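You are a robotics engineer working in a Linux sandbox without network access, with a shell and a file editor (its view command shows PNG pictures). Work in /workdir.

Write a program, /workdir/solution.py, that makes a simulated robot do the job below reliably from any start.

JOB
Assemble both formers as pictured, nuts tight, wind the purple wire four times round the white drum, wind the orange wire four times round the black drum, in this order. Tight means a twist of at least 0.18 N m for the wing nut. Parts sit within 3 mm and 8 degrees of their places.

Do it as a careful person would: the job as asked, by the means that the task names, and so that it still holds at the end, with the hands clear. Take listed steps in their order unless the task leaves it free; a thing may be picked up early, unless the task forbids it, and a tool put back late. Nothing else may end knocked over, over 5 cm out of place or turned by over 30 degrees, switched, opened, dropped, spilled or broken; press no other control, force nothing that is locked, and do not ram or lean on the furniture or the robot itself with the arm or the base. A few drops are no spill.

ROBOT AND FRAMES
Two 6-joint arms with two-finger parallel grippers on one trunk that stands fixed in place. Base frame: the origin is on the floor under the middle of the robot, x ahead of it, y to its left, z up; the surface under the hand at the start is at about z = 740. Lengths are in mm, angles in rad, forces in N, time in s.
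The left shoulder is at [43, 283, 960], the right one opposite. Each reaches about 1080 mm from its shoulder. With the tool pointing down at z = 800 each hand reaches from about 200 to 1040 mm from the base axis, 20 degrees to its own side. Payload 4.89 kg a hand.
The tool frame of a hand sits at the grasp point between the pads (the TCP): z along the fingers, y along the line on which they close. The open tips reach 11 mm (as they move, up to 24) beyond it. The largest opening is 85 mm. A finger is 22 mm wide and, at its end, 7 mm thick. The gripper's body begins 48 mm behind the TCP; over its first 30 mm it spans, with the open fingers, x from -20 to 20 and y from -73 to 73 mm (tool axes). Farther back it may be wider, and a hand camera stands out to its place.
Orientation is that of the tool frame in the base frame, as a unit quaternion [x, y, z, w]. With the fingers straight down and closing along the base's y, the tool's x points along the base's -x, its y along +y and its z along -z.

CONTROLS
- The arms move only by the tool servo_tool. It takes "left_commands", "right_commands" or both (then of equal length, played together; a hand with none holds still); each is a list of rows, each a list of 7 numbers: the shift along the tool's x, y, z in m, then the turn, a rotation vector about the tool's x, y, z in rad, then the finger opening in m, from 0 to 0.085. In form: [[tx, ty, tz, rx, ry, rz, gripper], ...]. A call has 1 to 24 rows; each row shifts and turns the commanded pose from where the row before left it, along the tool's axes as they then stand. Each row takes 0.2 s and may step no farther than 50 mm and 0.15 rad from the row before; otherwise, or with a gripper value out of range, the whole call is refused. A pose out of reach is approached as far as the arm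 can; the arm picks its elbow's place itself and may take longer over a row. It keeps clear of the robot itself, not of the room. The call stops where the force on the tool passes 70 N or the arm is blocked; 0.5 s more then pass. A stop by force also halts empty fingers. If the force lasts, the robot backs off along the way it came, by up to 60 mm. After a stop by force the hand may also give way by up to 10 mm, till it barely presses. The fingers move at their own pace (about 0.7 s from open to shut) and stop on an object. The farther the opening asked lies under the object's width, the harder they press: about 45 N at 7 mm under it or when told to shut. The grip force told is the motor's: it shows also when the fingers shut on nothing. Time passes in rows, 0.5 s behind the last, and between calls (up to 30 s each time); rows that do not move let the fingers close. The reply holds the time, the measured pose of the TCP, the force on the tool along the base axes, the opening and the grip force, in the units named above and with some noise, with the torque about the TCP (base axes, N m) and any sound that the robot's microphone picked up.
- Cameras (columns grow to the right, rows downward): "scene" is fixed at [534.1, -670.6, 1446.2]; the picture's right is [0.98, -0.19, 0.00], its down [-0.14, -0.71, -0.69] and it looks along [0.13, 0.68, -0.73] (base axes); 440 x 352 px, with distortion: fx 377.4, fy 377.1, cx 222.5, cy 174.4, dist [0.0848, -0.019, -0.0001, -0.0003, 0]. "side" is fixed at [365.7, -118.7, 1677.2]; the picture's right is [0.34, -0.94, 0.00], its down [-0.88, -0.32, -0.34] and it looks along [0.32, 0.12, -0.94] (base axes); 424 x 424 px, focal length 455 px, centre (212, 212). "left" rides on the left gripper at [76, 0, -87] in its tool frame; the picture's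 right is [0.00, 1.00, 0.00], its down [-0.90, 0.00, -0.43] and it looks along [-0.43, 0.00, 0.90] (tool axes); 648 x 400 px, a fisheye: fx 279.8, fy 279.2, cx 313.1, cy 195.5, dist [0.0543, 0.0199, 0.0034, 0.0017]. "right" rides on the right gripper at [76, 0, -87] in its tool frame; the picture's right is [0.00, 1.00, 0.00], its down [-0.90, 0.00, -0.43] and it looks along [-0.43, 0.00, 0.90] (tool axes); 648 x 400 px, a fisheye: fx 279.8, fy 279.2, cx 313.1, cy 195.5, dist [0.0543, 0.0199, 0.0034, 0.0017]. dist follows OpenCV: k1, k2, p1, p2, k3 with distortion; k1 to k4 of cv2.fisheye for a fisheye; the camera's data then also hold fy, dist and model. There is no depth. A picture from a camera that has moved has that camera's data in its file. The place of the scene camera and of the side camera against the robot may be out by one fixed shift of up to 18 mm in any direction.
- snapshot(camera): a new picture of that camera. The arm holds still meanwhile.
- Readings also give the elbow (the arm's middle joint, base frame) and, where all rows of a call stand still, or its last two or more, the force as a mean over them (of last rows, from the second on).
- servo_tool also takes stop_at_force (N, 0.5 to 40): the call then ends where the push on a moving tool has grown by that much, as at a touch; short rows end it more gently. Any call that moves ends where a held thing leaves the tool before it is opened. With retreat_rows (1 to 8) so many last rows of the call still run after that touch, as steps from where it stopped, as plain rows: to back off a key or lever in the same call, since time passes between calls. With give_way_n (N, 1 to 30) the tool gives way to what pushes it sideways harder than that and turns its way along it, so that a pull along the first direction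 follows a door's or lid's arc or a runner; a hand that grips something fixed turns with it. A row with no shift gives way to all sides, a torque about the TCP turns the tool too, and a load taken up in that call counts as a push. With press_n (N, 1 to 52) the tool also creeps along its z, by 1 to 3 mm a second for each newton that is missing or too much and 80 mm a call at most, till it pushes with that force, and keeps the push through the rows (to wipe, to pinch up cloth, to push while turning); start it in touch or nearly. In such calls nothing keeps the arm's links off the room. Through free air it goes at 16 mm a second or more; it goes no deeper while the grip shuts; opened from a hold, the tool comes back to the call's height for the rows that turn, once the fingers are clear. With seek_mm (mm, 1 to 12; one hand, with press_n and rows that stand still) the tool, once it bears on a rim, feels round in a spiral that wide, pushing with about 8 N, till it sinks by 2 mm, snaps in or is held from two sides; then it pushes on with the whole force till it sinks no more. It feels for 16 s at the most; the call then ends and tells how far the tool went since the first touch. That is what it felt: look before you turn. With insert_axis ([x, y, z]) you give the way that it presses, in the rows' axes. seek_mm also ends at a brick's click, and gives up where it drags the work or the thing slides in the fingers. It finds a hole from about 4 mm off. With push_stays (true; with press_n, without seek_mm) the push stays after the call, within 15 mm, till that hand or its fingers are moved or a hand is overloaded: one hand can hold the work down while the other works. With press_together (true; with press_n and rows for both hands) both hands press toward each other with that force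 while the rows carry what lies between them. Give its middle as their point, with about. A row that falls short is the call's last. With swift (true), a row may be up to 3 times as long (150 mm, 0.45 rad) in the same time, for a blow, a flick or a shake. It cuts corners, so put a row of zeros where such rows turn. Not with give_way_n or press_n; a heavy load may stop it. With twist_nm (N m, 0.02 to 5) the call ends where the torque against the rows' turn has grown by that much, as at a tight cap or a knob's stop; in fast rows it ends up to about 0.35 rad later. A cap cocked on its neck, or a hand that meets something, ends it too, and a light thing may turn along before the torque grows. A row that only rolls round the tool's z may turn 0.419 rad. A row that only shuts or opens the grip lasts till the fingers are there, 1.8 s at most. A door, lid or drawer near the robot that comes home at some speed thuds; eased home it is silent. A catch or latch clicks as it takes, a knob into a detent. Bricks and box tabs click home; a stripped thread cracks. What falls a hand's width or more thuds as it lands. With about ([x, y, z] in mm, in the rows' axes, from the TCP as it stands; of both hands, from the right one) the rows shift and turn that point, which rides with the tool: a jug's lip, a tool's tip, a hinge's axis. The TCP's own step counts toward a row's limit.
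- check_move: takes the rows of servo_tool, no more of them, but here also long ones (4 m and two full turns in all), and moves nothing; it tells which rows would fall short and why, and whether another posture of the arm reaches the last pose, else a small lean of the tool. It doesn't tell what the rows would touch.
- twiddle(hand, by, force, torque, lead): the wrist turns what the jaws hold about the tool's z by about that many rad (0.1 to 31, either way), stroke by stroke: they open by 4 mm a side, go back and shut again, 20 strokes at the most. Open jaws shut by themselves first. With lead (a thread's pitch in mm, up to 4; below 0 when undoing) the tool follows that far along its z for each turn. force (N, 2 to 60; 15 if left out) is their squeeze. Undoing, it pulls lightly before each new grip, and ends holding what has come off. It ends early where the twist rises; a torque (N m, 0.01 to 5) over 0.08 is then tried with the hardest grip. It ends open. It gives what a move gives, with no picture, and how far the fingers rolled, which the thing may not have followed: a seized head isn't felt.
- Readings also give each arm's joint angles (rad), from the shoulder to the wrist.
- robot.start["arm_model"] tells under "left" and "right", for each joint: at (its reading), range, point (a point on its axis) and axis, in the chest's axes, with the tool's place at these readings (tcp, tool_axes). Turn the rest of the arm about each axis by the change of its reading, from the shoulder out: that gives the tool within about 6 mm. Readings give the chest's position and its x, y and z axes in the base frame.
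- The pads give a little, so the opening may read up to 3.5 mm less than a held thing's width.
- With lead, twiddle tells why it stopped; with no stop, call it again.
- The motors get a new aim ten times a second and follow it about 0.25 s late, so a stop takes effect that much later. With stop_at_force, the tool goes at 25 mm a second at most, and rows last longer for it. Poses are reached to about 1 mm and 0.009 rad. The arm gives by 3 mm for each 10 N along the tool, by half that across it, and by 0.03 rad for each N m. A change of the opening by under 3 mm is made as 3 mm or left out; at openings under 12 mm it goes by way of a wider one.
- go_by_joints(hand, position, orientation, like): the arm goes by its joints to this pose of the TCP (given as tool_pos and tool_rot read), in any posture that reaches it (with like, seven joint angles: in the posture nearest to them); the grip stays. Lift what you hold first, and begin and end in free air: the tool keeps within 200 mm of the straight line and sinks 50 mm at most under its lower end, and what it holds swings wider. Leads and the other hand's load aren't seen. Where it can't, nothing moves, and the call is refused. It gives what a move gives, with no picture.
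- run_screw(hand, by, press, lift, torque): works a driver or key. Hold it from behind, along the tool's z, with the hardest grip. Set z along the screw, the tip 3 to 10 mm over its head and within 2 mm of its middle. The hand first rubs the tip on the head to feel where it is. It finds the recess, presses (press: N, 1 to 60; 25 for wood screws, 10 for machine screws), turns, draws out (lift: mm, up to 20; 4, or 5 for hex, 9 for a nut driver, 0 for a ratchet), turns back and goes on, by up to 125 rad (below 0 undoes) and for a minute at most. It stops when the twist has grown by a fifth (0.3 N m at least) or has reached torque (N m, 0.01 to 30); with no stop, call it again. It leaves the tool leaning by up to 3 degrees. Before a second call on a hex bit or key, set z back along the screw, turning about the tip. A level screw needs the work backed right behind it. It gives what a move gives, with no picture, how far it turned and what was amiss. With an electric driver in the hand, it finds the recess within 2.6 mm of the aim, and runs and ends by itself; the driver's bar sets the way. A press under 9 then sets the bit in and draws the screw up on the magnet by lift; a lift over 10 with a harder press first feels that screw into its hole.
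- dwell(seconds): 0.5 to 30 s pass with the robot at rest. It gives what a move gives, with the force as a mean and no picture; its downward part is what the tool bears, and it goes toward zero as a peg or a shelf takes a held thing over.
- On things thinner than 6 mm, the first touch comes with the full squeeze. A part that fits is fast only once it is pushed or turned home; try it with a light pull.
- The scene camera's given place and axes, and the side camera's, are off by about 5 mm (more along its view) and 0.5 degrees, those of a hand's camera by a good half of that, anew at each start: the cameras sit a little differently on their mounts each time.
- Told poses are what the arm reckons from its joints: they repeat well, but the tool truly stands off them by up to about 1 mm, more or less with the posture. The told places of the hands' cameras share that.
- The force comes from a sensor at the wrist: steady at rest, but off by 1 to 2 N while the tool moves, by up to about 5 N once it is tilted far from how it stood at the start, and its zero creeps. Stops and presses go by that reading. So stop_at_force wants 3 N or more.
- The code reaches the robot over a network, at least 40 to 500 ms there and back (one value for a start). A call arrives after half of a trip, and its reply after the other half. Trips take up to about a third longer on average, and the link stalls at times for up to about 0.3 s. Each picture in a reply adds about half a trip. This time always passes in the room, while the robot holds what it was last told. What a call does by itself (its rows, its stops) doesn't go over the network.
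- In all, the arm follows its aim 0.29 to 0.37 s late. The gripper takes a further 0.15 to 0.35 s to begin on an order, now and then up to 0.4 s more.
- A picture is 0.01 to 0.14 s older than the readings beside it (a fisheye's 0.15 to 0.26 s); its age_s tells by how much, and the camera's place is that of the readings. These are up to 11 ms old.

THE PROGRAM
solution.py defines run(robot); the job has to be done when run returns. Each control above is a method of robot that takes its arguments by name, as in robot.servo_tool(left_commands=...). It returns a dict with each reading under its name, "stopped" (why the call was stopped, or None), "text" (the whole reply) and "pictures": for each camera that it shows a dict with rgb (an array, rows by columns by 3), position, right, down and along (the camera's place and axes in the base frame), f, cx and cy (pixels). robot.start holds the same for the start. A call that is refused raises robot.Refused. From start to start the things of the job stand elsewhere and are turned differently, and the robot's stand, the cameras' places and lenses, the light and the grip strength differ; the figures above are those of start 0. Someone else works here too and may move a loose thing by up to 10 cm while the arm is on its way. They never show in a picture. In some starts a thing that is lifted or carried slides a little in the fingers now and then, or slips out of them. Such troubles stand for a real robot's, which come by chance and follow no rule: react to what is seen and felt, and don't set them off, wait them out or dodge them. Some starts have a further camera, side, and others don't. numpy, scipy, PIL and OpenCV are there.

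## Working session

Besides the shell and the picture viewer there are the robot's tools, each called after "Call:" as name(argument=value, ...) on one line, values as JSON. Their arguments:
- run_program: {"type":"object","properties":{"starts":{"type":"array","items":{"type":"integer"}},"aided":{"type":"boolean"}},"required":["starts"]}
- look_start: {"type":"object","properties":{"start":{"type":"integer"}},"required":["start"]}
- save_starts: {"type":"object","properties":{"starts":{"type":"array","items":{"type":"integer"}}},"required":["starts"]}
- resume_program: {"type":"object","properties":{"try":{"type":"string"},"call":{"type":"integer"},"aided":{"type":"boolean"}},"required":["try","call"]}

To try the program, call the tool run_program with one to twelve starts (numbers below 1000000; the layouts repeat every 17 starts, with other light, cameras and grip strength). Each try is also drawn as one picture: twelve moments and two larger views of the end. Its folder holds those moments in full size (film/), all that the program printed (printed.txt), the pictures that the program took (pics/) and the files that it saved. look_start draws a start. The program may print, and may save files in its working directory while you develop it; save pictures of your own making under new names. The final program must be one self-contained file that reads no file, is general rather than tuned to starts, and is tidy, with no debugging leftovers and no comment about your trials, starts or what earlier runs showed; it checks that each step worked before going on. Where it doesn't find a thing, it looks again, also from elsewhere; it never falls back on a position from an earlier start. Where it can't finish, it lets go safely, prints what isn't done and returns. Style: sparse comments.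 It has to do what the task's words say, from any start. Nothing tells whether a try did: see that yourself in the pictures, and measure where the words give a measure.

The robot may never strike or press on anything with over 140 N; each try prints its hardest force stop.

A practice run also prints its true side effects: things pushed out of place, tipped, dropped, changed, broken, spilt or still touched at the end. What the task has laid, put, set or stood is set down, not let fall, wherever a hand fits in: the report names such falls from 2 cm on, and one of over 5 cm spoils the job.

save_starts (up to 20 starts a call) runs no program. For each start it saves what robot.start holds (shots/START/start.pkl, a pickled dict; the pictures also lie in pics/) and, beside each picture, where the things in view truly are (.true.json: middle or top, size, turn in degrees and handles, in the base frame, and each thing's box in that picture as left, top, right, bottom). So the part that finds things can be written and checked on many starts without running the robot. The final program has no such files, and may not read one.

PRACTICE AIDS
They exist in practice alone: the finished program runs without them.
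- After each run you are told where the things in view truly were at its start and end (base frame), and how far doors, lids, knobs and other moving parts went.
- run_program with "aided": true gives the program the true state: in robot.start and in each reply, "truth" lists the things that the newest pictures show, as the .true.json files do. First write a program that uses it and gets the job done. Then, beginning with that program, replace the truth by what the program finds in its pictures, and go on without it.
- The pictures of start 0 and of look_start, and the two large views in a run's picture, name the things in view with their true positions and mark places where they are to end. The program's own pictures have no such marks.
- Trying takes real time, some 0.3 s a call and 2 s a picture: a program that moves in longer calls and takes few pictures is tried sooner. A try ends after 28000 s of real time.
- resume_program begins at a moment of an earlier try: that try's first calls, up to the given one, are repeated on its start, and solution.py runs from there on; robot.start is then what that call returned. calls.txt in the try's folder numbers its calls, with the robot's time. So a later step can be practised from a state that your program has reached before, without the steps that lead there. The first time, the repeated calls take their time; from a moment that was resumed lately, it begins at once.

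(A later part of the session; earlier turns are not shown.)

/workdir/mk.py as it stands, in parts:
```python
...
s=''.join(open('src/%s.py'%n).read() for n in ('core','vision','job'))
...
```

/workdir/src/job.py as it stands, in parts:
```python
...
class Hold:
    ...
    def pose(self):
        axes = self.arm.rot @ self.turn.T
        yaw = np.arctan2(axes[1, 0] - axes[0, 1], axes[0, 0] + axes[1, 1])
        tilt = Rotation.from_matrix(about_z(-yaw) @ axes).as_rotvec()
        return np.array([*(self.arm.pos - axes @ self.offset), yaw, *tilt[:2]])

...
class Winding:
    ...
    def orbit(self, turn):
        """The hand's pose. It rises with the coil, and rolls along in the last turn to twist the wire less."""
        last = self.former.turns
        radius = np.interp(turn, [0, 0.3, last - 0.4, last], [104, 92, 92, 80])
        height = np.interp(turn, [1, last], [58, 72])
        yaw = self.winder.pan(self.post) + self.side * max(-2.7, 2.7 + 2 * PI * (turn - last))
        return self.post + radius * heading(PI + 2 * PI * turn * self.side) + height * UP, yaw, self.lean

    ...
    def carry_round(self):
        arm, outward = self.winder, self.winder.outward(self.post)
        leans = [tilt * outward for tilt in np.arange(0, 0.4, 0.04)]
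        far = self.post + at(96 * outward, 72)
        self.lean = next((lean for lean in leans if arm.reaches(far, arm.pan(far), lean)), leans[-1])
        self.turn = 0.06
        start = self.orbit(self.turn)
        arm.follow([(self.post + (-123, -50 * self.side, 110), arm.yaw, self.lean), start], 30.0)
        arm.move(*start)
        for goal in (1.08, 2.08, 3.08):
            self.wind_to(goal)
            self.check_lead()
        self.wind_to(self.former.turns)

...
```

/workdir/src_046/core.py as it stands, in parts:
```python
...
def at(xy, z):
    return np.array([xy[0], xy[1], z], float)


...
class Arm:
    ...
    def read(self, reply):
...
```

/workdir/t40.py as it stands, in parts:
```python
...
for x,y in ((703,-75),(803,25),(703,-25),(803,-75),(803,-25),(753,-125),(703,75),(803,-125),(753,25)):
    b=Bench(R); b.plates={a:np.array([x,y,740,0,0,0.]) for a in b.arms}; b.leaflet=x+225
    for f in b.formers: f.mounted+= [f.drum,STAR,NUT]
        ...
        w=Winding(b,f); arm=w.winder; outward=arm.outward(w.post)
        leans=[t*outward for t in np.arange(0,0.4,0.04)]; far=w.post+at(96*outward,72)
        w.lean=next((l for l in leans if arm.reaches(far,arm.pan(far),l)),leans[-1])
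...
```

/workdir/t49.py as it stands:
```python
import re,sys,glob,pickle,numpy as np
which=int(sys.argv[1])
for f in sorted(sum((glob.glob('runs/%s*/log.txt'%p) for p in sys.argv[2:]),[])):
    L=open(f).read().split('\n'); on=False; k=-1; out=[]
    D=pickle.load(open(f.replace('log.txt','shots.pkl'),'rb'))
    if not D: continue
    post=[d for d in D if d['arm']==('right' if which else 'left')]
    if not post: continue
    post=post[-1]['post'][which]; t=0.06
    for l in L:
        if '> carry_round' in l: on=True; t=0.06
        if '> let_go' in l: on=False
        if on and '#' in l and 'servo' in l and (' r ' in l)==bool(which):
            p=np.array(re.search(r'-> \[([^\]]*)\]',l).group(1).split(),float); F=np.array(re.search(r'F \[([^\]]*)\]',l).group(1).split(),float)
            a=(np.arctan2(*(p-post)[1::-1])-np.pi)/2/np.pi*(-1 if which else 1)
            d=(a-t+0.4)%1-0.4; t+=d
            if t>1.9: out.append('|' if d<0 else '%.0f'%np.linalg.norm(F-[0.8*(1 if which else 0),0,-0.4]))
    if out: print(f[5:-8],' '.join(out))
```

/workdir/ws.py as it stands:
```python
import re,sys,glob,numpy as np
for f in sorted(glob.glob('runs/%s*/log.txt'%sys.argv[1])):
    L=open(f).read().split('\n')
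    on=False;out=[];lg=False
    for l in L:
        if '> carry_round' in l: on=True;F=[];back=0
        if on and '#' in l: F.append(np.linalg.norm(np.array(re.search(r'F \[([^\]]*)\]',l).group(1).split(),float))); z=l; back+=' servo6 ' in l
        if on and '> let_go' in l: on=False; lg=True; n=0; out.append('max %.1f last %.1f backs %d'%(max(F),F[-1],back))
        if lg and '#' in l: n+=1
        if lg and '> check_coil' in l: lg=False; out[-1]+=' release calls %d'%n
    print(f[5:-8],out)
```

View /workdir/v/a.png

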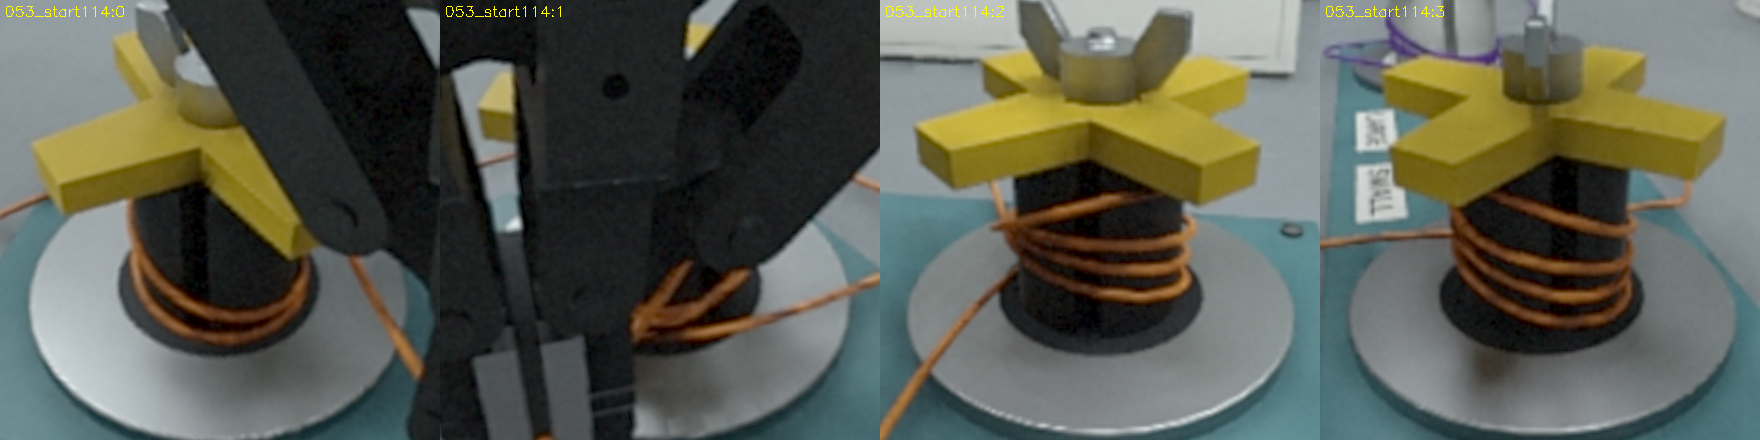

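```bash
cd /workdir && python - <<'E'
j=open('src/job.py').read()
def sub(s,a,b):
    assert s.count(a)==1,(s.count(a),a); return s.replace(a,b)
j=sub(j,"height = np.interp(turn, [1, last], [58, 72])","height = np.interp(turn, [0, 0.9, last], [58, 76, 80])")
j=sub(j,"at(96 * outward, 72)","at(96 * outward, 80)")
j=sub(j,'''"""The hand's pose. It rises with the coil, and rolls along in the last turn to twist the wire less."""''','''"""The hand's pose. It leads the wire upwards so that the turns lie apart, and rolls along in the last one."""''')
open('src/job.py','w').write(j)
E
python mk.py; awk 'length>120' src/core.py src/vision.py src/job.py; sed -i 's/b.leaflet=x+225/b.leaflet=np.array([x+225,y])/; s/at(96\*outward,72)/at(96*outward,80)/' t40.py; python t40.py | cut -c1-230
```

```text
703 -75 lean 0.00 room [17, 16, 17, 20, 24] orbit room 14.9 reach low True 722 top 746.0 all True | lean 0.00 room [8, 8, 10, 9, 11] orbit room 15.3 reach low True 655 top 682.0 all True
803 25 lean 0.00 room [17, 17, 19, 22, 26] orbit room 15.3 reach low True 765 top 788.0 all True | lean 0.04 room [6, 4, 4, 6, 6] orbit room 14.0 reach low True 775 top 797.0 all True
703 -25 lean 0.00 room [17, 17, 19, 22, 27] orbit room 15.2 reach low True 696 top 721.0 all True | lean 0.00 room [7, 6, 6, 7, 8] orbit room 15.3 reach low True 673 top 699.0 all True
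803 -75 lean 0.12 room [14, 14, 16, 19, 23] orbit room 12.4 reach low True 779 top 799.0 all True | lean 0.00 room [9, 9, 11, 9, 12] orbit room 15.6 reach low True 751 top 774.0 all True
803 -25 lean 0.04 room [16, 16, 18, 22, 27] orbit room 14.0 reach low True 776 top 798.0 all True | lean 0.00 room [8, 7, 7, 7, 9] orbit room 15.3 reach low True 767 top 790.0 all True
753 -125 lean 0.04 room [16, 15, 15, 18, 21] orbit room 13.7 reach low True 781 top 803.0 all True | lean 0.00 room [11, 11, 12, 11, 14] orbit room 15.7 reach low True 689 top 714.0 all True
703 75 lean 0.00 room [17, 16, 18, 20, 24] orbit room 15.3 reach low True 653 top 679.0 all True | lean 0.00 room [4, 2, 3, 2, 8] orbit room 14.9 reach low True 716 top 740.0 all True
803 -125 lean 0.20 room [12, 12, 13, 15, 19] orbit room 10.2 reach low True 785 top 804.0 all True | lean 0.00 room [11, 11, 12, 11, 14] orbit room 15.7 reach low True 738 top 762.0 all True
753 25 lean 0.00 room [17, 17, 19, 22, 27] orbit room 15.3 reach low True 719 top 743.0 all True | lean 0.00 room [6, 4, 4, 6, 8] orbit room 15.3 reach low True 739 top 762.0 all True
```

Call:
run_program(starts=[201,212,223,234,245,256])

```text
start 201: the program ran to its end; ended at 1320 s after 662 calls; force stops 0; side effects: none; picture: runs/054_start201/film.png
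truly, at the start (base frame, mm): white drum middle [889.0, -174.0, 762.0], turned 158.0 degrees; keeper star middle [946.0, 128.0, 744.0], turned 172.0 degrees; black drum middle [917.0, 39.0, 762.0], turned -55.0 degrees; keeper star middle [948.0, -317.0, 744.0], turned -126.0 degrees; wing nut middle [681.0, -112.0, 750.0], turned -167.0 degrees; wing nut middle [700.0, -182.0, 750.0], turned 97.0 degrees; purple wire middle [759.0, 185.0, 741.0]; orange wire middle [762.0, -433.0, 741.0]
truly, at the end (base frame, mm): white drum middle [803.0, -15.0, 776.0], turned 179.0 degrees; keeper star middle [803.0, -16.0, 803.0], turned 180.0 degrees; black drum middle [803.0, -236.0, 776.0], turned -90.0 degrees; keeper star middle [803.0, -235.0, 803.0], turned 180.0 degrees; wing nut middle [803.0, -15.0, 818.0], turned -138.0 degrees; wing nut middle [803.0, -235.0, 818.0], turned 62.0 degrees; purple wire middle [821.0, 47.0, 759.0]; orange wire middle [819.0, -303.0, 756.0]
Trying again: what the left hand held slipped out
Trying again: what the right hand held slipped out
Trying again: what the left hand held slipped out
ended at 1320 s

start 212: the program ran to its end; ended at 1618 s after 728 calls; force stops 0; side effects: none; picture: runs/054_start212/film.png
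truly, at the start (base frame, mm): white drum middle [905.0, 112.0, 762.0], turned -152.0 degrees; keeper star middle [949.0, 233.0, 744.0], turned -8.0 degrees; black drum middle [721.0, -74.0, 762.0], turned 85.0 degrees; keeper star middle [988.0, -225.0, 744.0], turned 19.0 degrees; wing nut middle [951.0, -55.0, 750.0], turned 161.0 degrees; wing nut middle [676.0, 36.0, 750.0], turned -163.0 degrees; purple wire middle [759.0, 335.0, 741.0]; orange wire middle [762.0, -283.0, 741.0]
truly, at the end (base frame, mm): white drum middle [803.0, 135.0, 776.0], turned -180.0 degrees; keeper star middle [803.0, 135.0, 803.0], turned 0.0 degrees; black drum middle [802.0, -85.0, 776.0], turned 90.0 degrees; keeper star middle [803.0, -85.0, 803.0], turned 90.0 degrees; wing nut middle [803.0, -85.0, 818.0], turned 74.0 degrees; wing nut middle [803.0, 135.0, 818.0], turned -146.0 degrees; purple wire middle [816.0, 198.0, 756.0]; orange wire middle [820.0, -152.0, 756.0]
Trying again: what the right hand held slipped out
Trying again: what the right hand held slipped out
Trying again: the nut is not where it was
Trying again: the toppled nut was not gripped well
Trying again: the toppled nut was not gripped well
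ended at 1618 s

start 223: the program ran to its end; ended at 1259 s after 566 calls; force stops 0; side effects: none; picture: runs/054_start223/film.png
truly, at the start (base frame, mm): white drum middle [690.0, 75.0, 762.0], turned 57.0 degrees; keeper star middle [903.0, 125.0, 744.0], turned 157.0 degrees; black drum middle [952.0, 337.0, 762.0], turned 32.0 degrees; keeper star middle [959.0, -231.0, 744.0], turned 80.0 degrees; wing nut middle [722.0, -61.0, 750.0], turned 60.0 degrees; wing nut middle [651.0, -62.0, 750.0], turned 25.0 degrees; purple wire middle [759.0, 335.0, 741.0]; orange wire middle [762.0, -283.0, 741.0]
truly, at the end (base frame, mm): white drum middle [803.0, 135.0, 776.0], turned 90.0 degrees; keeper star middle [803.0, 134.0, 803.0], turned -180.0 degrees; black drum middle [803.0, -85.0, 776.0], turned 1.0 degrees; keeper star middle [803.0, -86.0, 803.0], turned 90.0 degrees; wing nut middle [803.0, -85.0, 818.0], turned 70.0 degrees; wing nut middle [803.0, 135.0, 818.0], turned 40.0 degrees; purple wire middle [814.0, 198.0, 753.0]; orange wire middle [828.0, -154.0, 751.0]
Trying again: the black drum was not gripped well
Trying again: the nut is not where it was
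Trying again: what the left hand held slipped out
ended at 1259 s

start 234: the program ran to its end; ended at 931 s after 555 calls; force stops 0; side effects: none; picture: runs/054_start234/film.png
truly, at the start (base frame, mm): white drum middle [834.0, 26.0, 762.0], turned 110.0 degrees; keeper star middle [844.0, 283.0, 744.0], turned 44.0 degrees; black drum middle [817.0, 144.0, 762.0], turned 110.0 degrees; keeper star middle [821.0, -90.0, 744.0], turned -165.0 degrees; wing nut middle [587.0, 12.0, 750.0], turned 110.0 degrees; wing nut middle [625.0, 173.0, 750.0], turned -131.0 degrees; purple wire middle [659.0, 385.0, 741.0]; orange wire middle [662.0, -233.0, 741.0]
truly, at the end (base frame, mm): white drum middle [703.0, 184.0, 777.0], turned 90.0 degrees; keeper star middle [703.0, 184.0, 804.0], turned 0.0 degrees; black drum middle [703.0, -35.0, 777.0], turned 90.0 degrees; keeper star middle [709.0, -35.0, 820.0], turned -180.0 degrees; wing nut middle [587.0, 12.0, 750.0], turned 110.0 degrees; wing nut middle [625.0, 173.0, 750.0], turned -131.0 degrees; purple wire middle [659.0, 385.0, 741.0]; orange wire middle [662.0, -233.0, 741.0]
Trying again: what the right hand held slipped out
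Trying again: no star was found
Trying again: no star was found
Trying again: no star was found
Trying again: no star was found
Trying again: no star was found
Trying again: no star was found
Trying again: no star was found
Trying again: no star was found
Trying again: no star was found
Trying again: no star was found
Trying again: no star was found
Trying again: no star was found
Trying again: no star was found
Stopped: the star could not be put on the small former
Not done: the star of the small former; the nut of the large former; the nut of the small former; winding the purple wire; winding the orange wire
ended at 931 s

start 245: the program ran to its end; ended at 1361 s after 613 calls; force stops 0; side effects: none; picture: runs/054_start245/film.png
truly, at the start (base frame, mm): white drum middle [920.0, -221.0, 762.0], turned 105.0 degrees; keeper star middle [870.0, -6.0, 744.0], turned -49.0 degrees; black drum middle [839.0, -133.0, 762.0], turned -152.0 degrees; keeper star middle [891.0, -335.0, 744.0], turned 172.0 degrees; wing nut middle [677.0, -211.0, 750.0], turned -27.0 degrees; wing nut middle [644.0, -153.0, 750.0], turned 150.0 degrees; purple wire middle [709.0, 185.0, 741.0]; orange wire middle [712.0, -433.0, 741.0]
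truly, at the end (base frame, mm): white drum middle [753.0, -15.0, 776.0], turned 91.0 degrees; keeper star middle [753.0, -15.0, 803.0], turned -89.0 degrees; black drum middle [753.0, -236.0, 776.0], turned 180.0 degrees; keeper star middle [753.0, -235.0, 803.0], turned 180.0 degrees; wing nut middle [753.0, -235.0, 818.0], turned 58.0 degrees; wing nut middle [753.0, -15.0, 818.0], turned -151.0 degrees; purple wire middle [773.0, 47.0, 758.0]; orange wire middle [770.0, -303.0, 756.0]
Trying again: what the right hand held slipped out
Trying again: what the right hand held slipped out
ended at 1361 s

start 256: the program ran to its end; ended at 967 s after 491 calls; force stops 0; side effects: none; picture: runs/054_start256/film.png
truly, at the start (base frame, mm): white drum middle [789.0, -123.0, 762.0], turned 102.0 degrees; keeper star middle [803.0, 98.0, 744.0], turned -85.0 degrees; black drum middle [621.0, -19.0, 762.0], turned 11.0 degrees; keeper star middle [860.0, -348.0, 744.0], turned 39.0 degrees; wing nut middle [779.0, 10.0, 750.0], turned 140.0 degrees; wing nut middle [584.0, -129.0, 750.0], turned -90.0 degrees; purple wire middle [659.0, 235.0, 741.0]; orange wire middle [662.0, -383.0, 741.0]
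truly, at the end (base frame, mm): white drum middle [703.0, 35.0, 776.0], turned 91.0 degrees; keeper star middle [703.0, 34.0, 803.0], turned -90.0 degrees; black drum middle [703.0, -185.0, 776.0], turned 0.0 degrees; keeper star middle [703.0, -186.0, 803.0], turned 0.0 degrees; wing nut middle [703.0, 35.0, 818.0], turned -140.0 degrees; wing nut middle [703.0, -185.0, 818.0], turned -107.0 degrees; purple wire middle [713.0, 98.0, 753.0]; orange wire middle [728.0, -255.0, 753.0]
ended at 967 s
```

```bash
cd /workdir; python t49.py 1 054; python t49.py 0 054; python ws.py 054; awk '/mount\(star, small/{f=1} f' runs/054_start234/log.txt | head -70 | cut -c1-210
```

```text
054_start201 1 4 9 14 5 10 13 11 12 21 | 2 3 3 3 3 3 3 2 2 1 1 1 1 2 3 2 3 3 4 4 3 2 3 2 2 2 1 2 2 2 3 3 4 2
054_start212 2 2 5 9 13 18 11 11 16 25 | 3 3 4 4 4 4 4 4 3 2 2 1 1 1 2 3 3 3 4 4 5 4 4 4 3 3 2 2 1 0 2 2 3 2
054_start223 0 1 4 3 8 10 5 10 17 20 | 0 3 3 3 3 3 3 3 3 3 3 3 3 2 3 3 3 3 3 3 1 3 4 3 2 3 3 2 2 3 2 3 3 1
054_start245 1 1 2 4 7 18 12 12 15 24 | 4 4 3 3 2 2 2 1 2 2 2 2 3 2 3 3 3 3 3 3 3 2 1 2 2 2 2 3 3 3 3 4 4 2
054_start256 4 9 15 7 13 12 7 10 19 23 | 0 2 2 3 2 2 3 3 4 4 4 3 3 3 2 2 3 2 2 3 2 2 4 4 3 3 3 2 2 2 3 2 2 1
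054_start201 14 4 6 6 7 6 5 6 6 8 8 3 5 6 7 8 7 7 8 8 7 6 6 7 6 7 6 6 3 5 7 7 8 8 9 10 8 9 8 5
054_start212 10 17 16 17 33 | 4 5 5 6 5 3 4 5 5 5 4 5 5 4 5 6 6 5 6 6 5 4 5 6 5 5 6 5 6 5 7 6 5 5 7 6 6
054_start223 4 6 5 5 6 6 5 5 5 6 6 7 9 9 8 8 7 7 7 6 6 6 6 7 7 5 6 8 6 7 8 8 8 7 7 7 8 8 6 6
054_start245 12 18 21 | 3 6 6 4 5 5 4 3 4 5 5 5 4 4 5 5 6 6 7 4 6 5 5 5 5 5 4 5 5 5 6 5 6 5 6 6 5 5 5
054_start256 4 5 5 5 6 5 4 5 5 6 7 7 8 8 8 8 7 8 8 8 4 6 6 6 6 7 9 7 9 7 8 9 8 8 8 8 7 8 7 7
054_start201 ['max 14.0 last 5.4 backs 0 release calls 5', 'max 20.6 last 1.4 backs 1 release calls 5']
054_start212 ['max 33.1 last 6.2 backs 1 release calls 5', 'max 24.6 last 2.1 backs 1 release calls 5']
054_start223 ['max 11.3 last 5.7 backs 0 release calls 5', 'max 19.5 last 0.4 backs 1 release calls 5']
054_start234 []
054_start245 ['max 20.8 last 4.8 backs 1 release calls 5', 'max 22.9 last 1.1 backs 1 release calls 5']
054_start256 ['max 9.2 last 6.8 backs 0 release calls 5', 'max 22.1 last 0.7 backs 1 release calls 5']
 192.2 > mount(star, small)
 192.2   > fetch(star, small)
 192.2     > choose(star, small)
 192.2     < choose = star[820.04 -89.05 739.56   0.25]
 192.2     > take(star[820.04 -89.05 739.56   0.25], small)
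 192.2       > best_grasp(star[820.04 -89.05 739.56   0.25], small, [left, right])
 192.2       < best_grasp = G(right [820.04 -89.05 761.83] yaw 0.25 lean [0. 0.] open 68 direct True)
 195.5          #106 l servo10  -> [ 428.4  429.1 1017.4] gap 85.1 F [0.9 0.1 0.7] tz -0.01  
 199.8          #107 r servo13  -> [819.5 -89.3 888.3] gap 85.1 F [-0.1  0.1 -0.4] tz -0.02  
 199.8       > look_closely(right, star[820.04 -89.05 739.56   0.25])
 200.9          #108 r dwell  -> [819.4 -89.1 888. ] gap 85.1 F [ 0.   0.1 -0.5] tz -0.02  
 200.9        picture 25
 200.9         > scan([view], [820.04 -89.05 739.56   0.25   0.     0.  ], [135, 135], 0.62)
 200.9         < scan = [star[821.42 -89.6  739.56   0.25]]
 200.9       < look_closely = True
 200.9       > best_grasp(star[821.42 -89.6  739.56   0.25], small, [right])
 200.9       < best_grasp = G(right [821.42 -89.6  761.83] yaw 0.25 lean [0. 0.] open 68 direct True)
 204.2          #110 r servo1  -> [821.1 -88.5 888.6] gap 68.4 F [-0.5  0.6  0.1] tz -0.01  
 210.1          #111 r servo22 {'stop_at_force': 5} -> [822.1 -90.5 762.6] gap 68.4 F [-0.1 -0.2  0.5] tz -0.04  
 211.1          #112 r servo1  -> [820.8 -89.9 761.4] gap 68.4 F [ 0.1 -0.4  0.1] tz 0.00  
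 213.4          #113 r servo1  -> [820.8 -89.9 761.4] gap 48.8 F [ 0.2 -0.1  0.2] tz 0.00  
 213.4     < take = G(right [821.42 -89.6  761.83] yaw 0.25 lean [0. 0.] open 68 direct True)
 213.4   > put_on(small)
 213.4     > best_stand([[702.28 -35.07 798.02]], [-0.    1.57  3.14  4.71], 68, 0.00)
 213.4     < best_stand = [[702.28 -35.07 798.02], -0.00]
 213.4     > over_post(small, -0.00)
 213.4       > carry([702.93 -35.19 851.94], -0.00, [-0.   -0.01])
 216.2          #114 r servo9  -> [703.  -34.8 857.6] gap 40.5 F [-0.3 -0.2  0.2] tz 0.01 stopped in row 9 (right hand): the held thing left the tool; the comma 
 216.2       ! carry: Trouble('what the right hand held slipped out')
 216.2     ! over_post: Trouble('what the right hand held slipped out')
 216.2   ! put_on: Trouble('what the right hand held slipped out')
 216.2   > recover(small)
 217.4          #115 r dwell  -> [703.  -34.8 857.6] gap 43.1 F [ 0.2 -0.5 -0.1] tz 0.01  
 218.5          #116 r dwell  -> [703.  -34.8 857.7] gap 43.1 F [-0.6 -0.7  0.1] tz 0.01  
 219.7          #117 r servo2  -> [703.  -35.  889.5] gap 43.1 F [-0.1 -0.5 -0.8] tz -0.03  
 219.7   > on_post(right, star, small)
 221.4          #118 r servo1  -> [703.7 -34.6 889.3] gap 85.1 F [-0.3 -0.3 -0.9] tz -0.02  
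 222.5          #119 r dwell  -> [703.7 -34.6 889.3] gap 85.1 F [-0.4 -0.6 -0.4] tz -0.02  
 222.5        picture 26
              fit star from [703.6  -35.06 799.09  -0.     0.     0.  ] by [-1.02 -0.14 -2.62  0.    0.    0.  ] share 0.07
              fit star from [703.6  -35.06 808.09  -0.     0.     0.  ] by [-4.69  0.19  2.51 -0.01 -0.01  0.18] share 0.07
 225.4          #121 r servo9  -> [703.7 -34.8 889.3] gap 85.1 F [-0.5 -0.2 -0.1] tz -0.03  
 226.5          #122 r dwell  -> [703.7 -34.9 889.4] gap 85.1 F [-0.4 -0.2 -0.2] tz -0.02  
 226.5        picture 27
              fit star from [703.6  -35.06 799.09  -0.     0.     0.  ] by [-0.82  0.42  1.12 -0.05  0.    0.  ] share 0.06
              fit star from [703.6  -35.06 808.09  -0.     0.     0.  ] by [-1.65  0.17 -2.39 -0.1  -0.13 -0.02] share 0.09
 226.5   > fetch(star, small)
 226.5     > choose(star, small)
 226.5       > search()
 229.5          #124 r servo9  -> [ 838.   -65.9 1005.7] gap 85.1 F [-0.7  0.   0. ] tz -0.04  
 230.6          #125 r dwell  -> [ 837.9  -65.9 1005.7] gap 85.1 F [-1.1 -0.4 -0.5] tz -0.04  
 230.6        picture 28
 232.8          #127 r servo6  -> [ 628.8  -34.6 1005.3] gap 85.1 F [-0.1 -0.1 -0.1] tz -0.03  
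 234.0          #128 r dwell  -> [ 628.8  -34.5 1005.7] gap 85.1 F [ 0.2 -0.4 -0.2] tz -0.03  
 234.0        picture 29
 236.0          #130 r servo5  -> [ 627.  -224.9 1005.6] gap 85.1 F [-0.3  0.2 -0.1] tz -0.02  
 237.1          #131 r dwell  -> [ 627.  -224.8 1005.7] gap 85.1 F [-0.4  0.5 -0.2] tz -0.02  
 237.1        picture 30
 239.5          #133 r servo6  -> [ 878.7 -225.9 1004.8] gap 85.1 F [-0.6 -0.5 -0.4] tz 0.00  
 240.6          #134 r dwell  -> [ 878.5 -225.7 1005.6] gap 85.1 F [-0.3  0.1 -0.5] tz 0.01  
 240.6        picture 31
 243.4          #136 r servo9  -> [719.7  83.5 947.5] gap 85.1 F [-0.2 -0.5 -0.1] tz -0.03  
 244.6          #137 r dwell  -> [719.8  83.3 947.5] gap 85.1 F [ 0.2 -0.8  0. ] tz -0.01  
 244.6        picture 32
 248.6          #139 r servo15  -> [ 429.3 -430.  1016.8] gap 85.1 F [-0.4  0.1 -0.1] tz -0.03  
 251.6          #140 l servo11  -> [ 836.1  214.7 1004.5] gap 85.1 F [0.1 0.6 0.7] tz -0.01  
 252.7          #141 l dwell  -> [ 835.9  215.  1005.5] gap 85.1 F [ 0.2  0.1 -0.2] tz -0.02  
 252.7        picture 33
 255.0          #143 l servo6  -> [ 627.3  184.7 1005.6] gap 85.1 F [ 0.4 -0.1  0.5] tz -0.01  
 256.1          #144 l dwell  -> [ 627.7  184.5 1005.4] gap 85.1 F [0.7 0.1 0.3] tz -0.01  
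```

View /workdir/runs/054_start234/film.png

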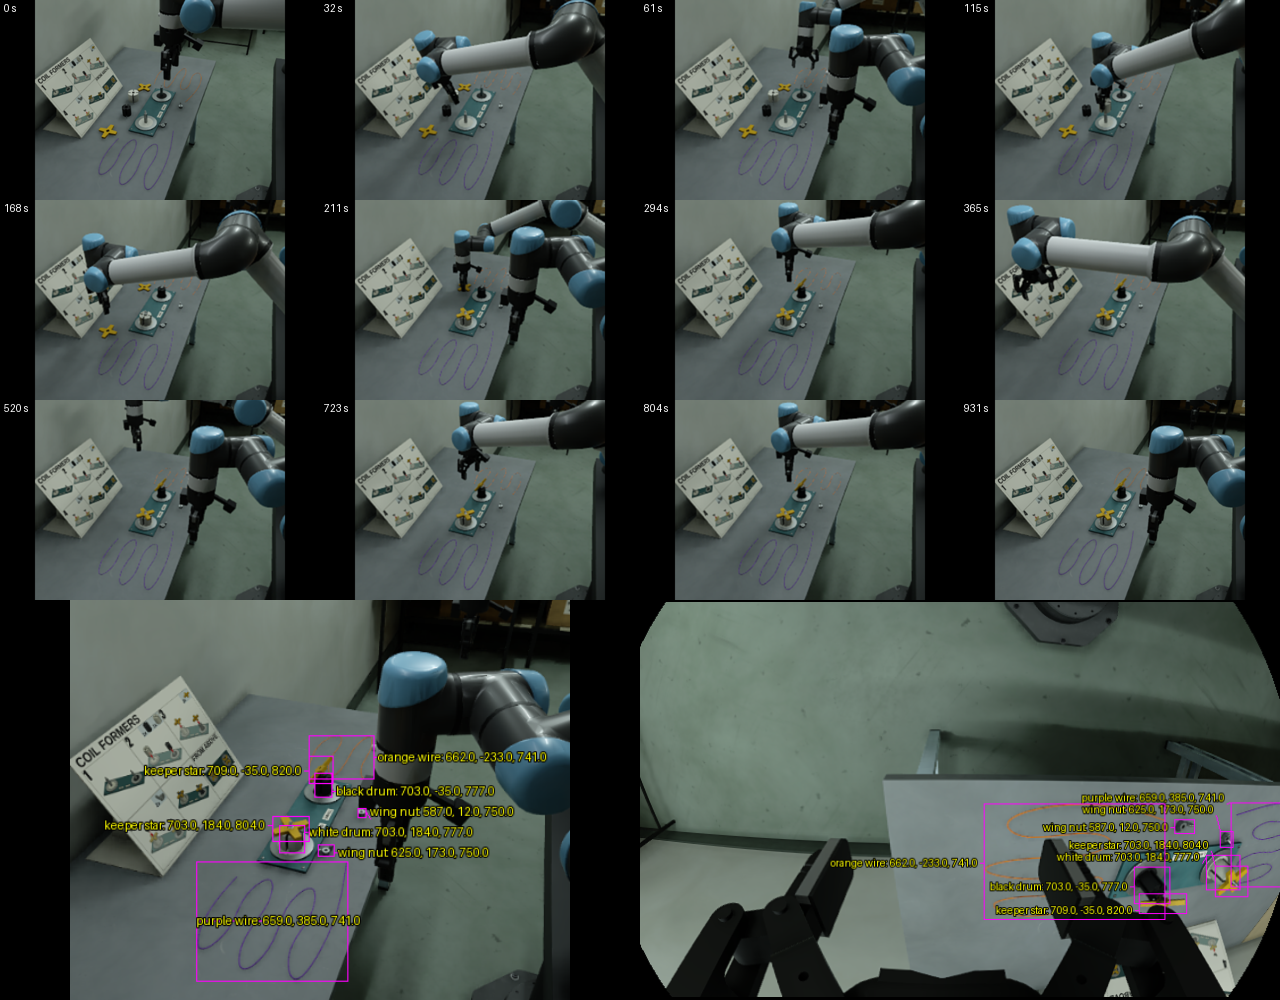

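```bash
cd /workdir && wc -l src/*.py && cat src/core.py
```

```text
  250 src/core.py
  157 src/dev.py
  805 src/job.py
  466 src/vision.py
 1678 total
"""Assembles two coil formers and winds a wire four times round each drum."""
from dataclasses import dataclass
from functools import partial
from itertools import product

import cv2
import numpy as np
from scipy import ndimage
from scipy.optimize import least_squares
from scipy.sparse.csgraph import dijkstra
from scipy.spatial import cKDTree
from scipy.spatial.transform import Rotation

PI = np.pi
rad = np.radians
UP = np.array([0.0, 0.0, 1.0])

# Heights above the table, in mm.
PLATE_TOP, FLANGE_TOP, SHOULDER, STUD_TOP = 8.0, 14.0, 68.0, 82.0
NUT_START, TRAVEL = 75.0, 150.0

PITCH = 1.25  # mm, of the studs
TIGHT = 0.4  # N m
SQUEEZE = 6.0  # mm by which the fingers are told to close under a part's width
STUB = 52  # mm of wire left beyond the middle of the fingers that pick it up


class Trouble(Exception):
    """A step that did not work."""


def wrap(angle, period=2 * PI):
    return (angle + period / 2) % period - period / 2


def heading(angle):
    return np.array([np.cos(angle), np.sin(angle), 0.0])


def about_z(angle):
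    return Rotation.from_rotvec([0, 0, angle]).as_matrix()


def at(xy, z):
    return np.array([xy[0], xy[1], z], float)


def attitude(yaw, lean=(0.0, 0.0)):
    """Tool axes with the fingers down; lean is the way they point, as long as their angle."""
    tip = Rotation.from_rotvec([lean[1], -lean[0], 0]).as_matrix()
    return tip @ about_z(yaw) @ np.diag([-1.0, 1.0, -1.0])


def tip_reach(gap):
    return np.interp(gap, [0, 14, 20, 40, 60, 85], [23.9, 24.4, 24.2, 22.5, 18.9, 10.9])


class View:
    """A picture of a hand camera, with the camera's place corrected by the arm's calibration."""

    def __init__(self, picture, arm):
        self.rgb = picture['rgb'].astype(np.float32)
        self.focal = np.array([picture['f'], picture.get('fy', picture['f'])])
        self.centre = np.array([picture['cx'], picture['cy']])
        self.k = picture['dist']
        self.told_place = np.array(picture['position'], float)
        u, _, v = np.linalg.svd(np.array([picture[a] for a in ('right', 'down', 'along')], float).T)
        self.told_axes = u @ v
        self.tcp, self.tool, self.gap = arm.pos.copy(), arm.rot.copy(), arm.gap
        self.correct(arm.camera_error)
        self.clear = self._clear_of_hand()
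        self.balance(arm.table_colour)

    def correct(self, error):
        self.place = self.told_place + self.told_axes @ error[:3]
        self.axes = self.told_axes @ Rotation.from_rotvec(error[3:]).as_matrix()

    def balance(self, table_colour):
        self.tone = self.rgb * (100 / table_colour).astype(np.float32)

    def _distort(self, t):
        return t * (1 + t**2 * (self.k[0] + t**2 * (self.k[1] + t**2 * (self.k[2] + t**2 * self.k[3]))))

    def project(self, points):
        q = (points - self.place) @ self.axes
        r = np.hypot(q[..., 0], q[..., 1]) + 1e-9
        scale = self._distort(np.arctan2(r, q[..., 2])) / r
        return self.centre + self.focal * q[..., :2] * scale[..., None]

    def _clear_of_hand(self):
        rows, cols = np.indices(self.rgb.shape[:2])
        r = np.hypot((cols - self.centre[0]) / self.focal[0], (rows - self.centre[1]) / self.focal[1])
        clear = (r < 1.1).astype(np.uint8)
        g, tip = self.gap / 2, tip_reach(self.gap)
        pad = [(g, tip), (g + 8, tip), (g + 15, tip - 18), (g + 15, tip - 39), (g, tip - 39)]
        inner = [(g + 4, tip - 39), (g + 16, tip - 39), (26, -75), (8, -75)]
        outer = [(g + 10, tip - 38), (g + 30, tip - 42), (68, -72), (30, -72)]
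        palm = [(0, -55), (30, -55), (30, -75), (0, -75)]
        for side in (-1, 1):
            for outline, half in ((pad, 12), (inner, 20), (outer, 15), (palm, 21)):
                corners = np.array([(x, side * y, z) for y, z in outline for x in (-half, half)], float)
                pixels = self.project(self.tcp + corners @ self.tool.T)
                cv2.fillConvexPoly(clear, cv2.convexHull(pixels.round().astype(np.int32)), 0)
        return cv2.erode(clear, np.ones((5, 5), np.uint8), borderValue=0)

    def sample(self, points, image=None):
        """The colours at a two-dimensional array of points, and which of them are in view."""
        pixels = self.project(points).astype(np.float32)
        values = cv2.remap(self.rgb if image is None else image, pixels, None, cv2.INTER_CUBIC)
        return values, cv2.remap(self.clear, pixels, None, cv2.INTER_NEAREST) > 0


class Arm:
    CAMERA = np.array([76.0, 0.0, -87.0])

    def __init__(self, robot, name):
        self.robot, self.name = robot, name
        self.side = 1.0 if name == 'left' else -1.0
        self.base = np.array([60.0, 420.0 * self.side, 960.0])
        self.camera_error, self.table_colour = np.zeros(6), np.full(3, 125.0)
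        self.read(robot.start)
        self.opening = min(self.gap, 85.0)

    def read(self, reply):
        self.reply = reply
        self.pos = np.array(reply[self.name + '_tool_pos'], float)
        self.rot = Rotation.from_quat(reply[self.name + '_tool_rot']).as_matrix()
        self.gap = reply[self.name + '_finger_gap']
        self.force = np.array(reply[self.name + '_force'], float)
        self.twist = reply[self.name + '_ft_torque'][2]
        self.stopped = reply.get('stopped') or ''
        self.yaw, self.lean = self.split(self.pos, self.rot)

    def split(self, pos, rot):
        """The yaw, within half a turn of the arm's plane, and the lean of a tool pose."""
        z = rot[:, 2]
        lean = z[:2] * np.arccos(min(1.0, -z[2])) / max(np.hypot(z[0], z[1]), 1e-9)
        upright = attitude(0.0, lean).T @ rot
        pan = self.posture(pos, rot)[1]
        return pan + wrap(-np.arctan2(upright[1, 0], upright[0, 0]) - pan), lean

    def posture(self, pos, rot):
        """The wrist's place against the shoulder (out, up), the heading of the arm's plane, and the wrist's roll."""
        wrist = pos - 242 * rot[:, 2] - self.base
        pan = np.arctan2(wrist[1], wrist[0]) + self.side * np.arcsin(min(1.0, 134 / np.hypot(*wrist[:2])))
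        link = np.cross(rot[:, 2], heading(pan + PI / 2))
        link /= np.linalg.norm(link)
        joint = wrist - 100 * link
        return (joint @ heading(pan), joint[2]), pan, np.arctan2(-link @ rot[:, 1], -link @ rot[:, 0])

    def reaches(self, pos, yaw, lean=(0.0, 0.0)):
        (out, up), pan, roll = self.posture(pos, attitude(yaw, lean))
        return 200 < np.hypot(out, up) < 807 and up > -105 and abs(roll) < 2.9 and abs(yaw - pan) < PI

    def near(self, pos, yaw, lean):
        """The point, drawn towards the shoulder by up to 30 mm if it is out of reach."""
        points = [pos - at(back * self.outward(pos), 0) for back in (0, 10, 20, 30)]
        return next((point for point in points if self.reaches(point, yaw, lean)), points[-1])

    def outward(self, point):
        d = point[:2] - self.base[:2]
        return d / np.linalg.norm(d)

    def pan(self, point):
        return self.posture(at(point, 900), attitude(0.0))[1]

    def play(self, rows, **options):
        for i in range(0, len(rows), 24):
            self.read(self.robot.servo_tool(**{self.name + '_commands': rows[i:i + 24]}, **options))
            if 'left the tool' in self.stopped:
                raise Trouble('what the %s hand held slipped out' % self.name)
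            if 'out of reach' in self.reply['text']:
                raise Trouble('the %s hand could not reach its aim' % self.name)
            if self.stopped:
                return False
        return True

    def rows_through(self, poses, step):
        """Rows through poses (position, yaw, lean), the first being where the tool is."""
        rows = []
        for (p0, yaw0, lean0), (p1, yaw1, lean1) in zip(poses, poses[1:]):
            turn = np.hypot(yaw1 - yaw0, np.linalg.norm(lean1 - lean0))
            n = int(max(1, np.ceil(np.linalg.norm(p1 - p0) / step), np.ceil(turn / 0.135)))
            axes = [attitude(yaw0 + (yaw1 - yaw0) * f, lean0 + (lean1 - lean0) * f) for f in np.linspace(0, 1, n + 1)]
            for a, b in zip(axes, axes[1:]):
                shift = a.T @ (p1 - p0) / n / 1000
                rows.append([*shift, *Rotation.from_matrix(a.T @ b).as_rotvec(), self.opening / 1000])
        return rows

    def follow(self, poses, step=42.0, **options):
        """Goes through poses from the measured one; False if the force stopped it on the way."""
        poses = [(self.pos, self.yaw, self.lean)] + [(np.array(p, float), y, np.array(l, float)) for p, y, l in poses]
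        return self.play(self.rows_through(poses, step), **options)

    def move(self, pos, yaw=None, lean=None, opening=None, step=42.0, within=3.0):
        goal = (pos, self.yaw if yaw is None else yaw, self.lean if lean is None else lean)
        if opening is not None:
            self.opening = opening
        for _ in range(3):
            if not self.follow([goal], step):
                raise Trouble('the %s hand was stopped: %s' % (self.name, self.stopped))
            askew = np.hypot(self.yaw - goal[1], np.linalg.norm(self.lean - goal[2]))
            if np.linalg.norm(self.pos - pos) < within and askew < 0.008 + 0.006 * within:
                break

    def rise(self, floor):
        if self.pos[2] < floor - 5:
            top = self.near(at(self.pos, floor), self.yaw, self.lean)
            knee = at(self.pos, min(self.pos[2] + 25, floor - 2))
            self.follow([(pos, self.yaw, self.lean) for pos in (knee, top)], 25.0)

    def travel(self, pos, yaw, lean, floor, opening=None):
        """Goes to a pose by a way that stays above floor."""
        self.rise(floor)
        if pos[2] < floor - 5:
            self.move(self.near(at(pos, floor), yaw, lean), yaw, lean, opening, within=8.0)
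        self.move(pos, yaw, lean, opening)

    def lower(self, z, force=5.0, step=5.0):
        """Goes straight down to z; False if it touched something first."""
        return self.follow([(at(self.pos, z), self.yaw, self.lean)], step, stop_at_force=force)

    def still(self, rows=2):
        return [[0, 0, 0, 0, 0, 0, self.opening / 1000]] * rows

    def roll(self, angle, pace):
        """Rows that turn the tool about its z, clockwise as seen from above."""
        n = int(abs(angle) / pace) + 1
        return [[0, 0, 0, 0, 0, angle / n, self.opening / 1000]] * n

    def grip(self, opening):
        self.opening = opening
        self.play(self.still(1))

    def rest(self):
        self.read(self.robot.dwell(seconds=0.5))

    def look(self):
        self.rest()
        return View(self.robot.snapshot(camera=self.name)['pictures'][self.name], self)

    def viewpoint(self, target, distance, yaw=0.0, lean=None):
        """A pose in reach that shows target from that distance, clear of the fingers in the picture."""
        offset = self.CAMERA + distance * np.array([-np.sin(0.2), 0, np.cos(0.2)])
        for extra in rad(np.arange(0, 50, 7)):
            tilt = extra * self.outward(target) + (0 if lean is None else np.asarray(lean))
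            pos = target - attitude(yaw, tilt) @ offset
            if self.reaches(pos, yaw, tilt):
                return pos, yaw, tilt
        return None
```

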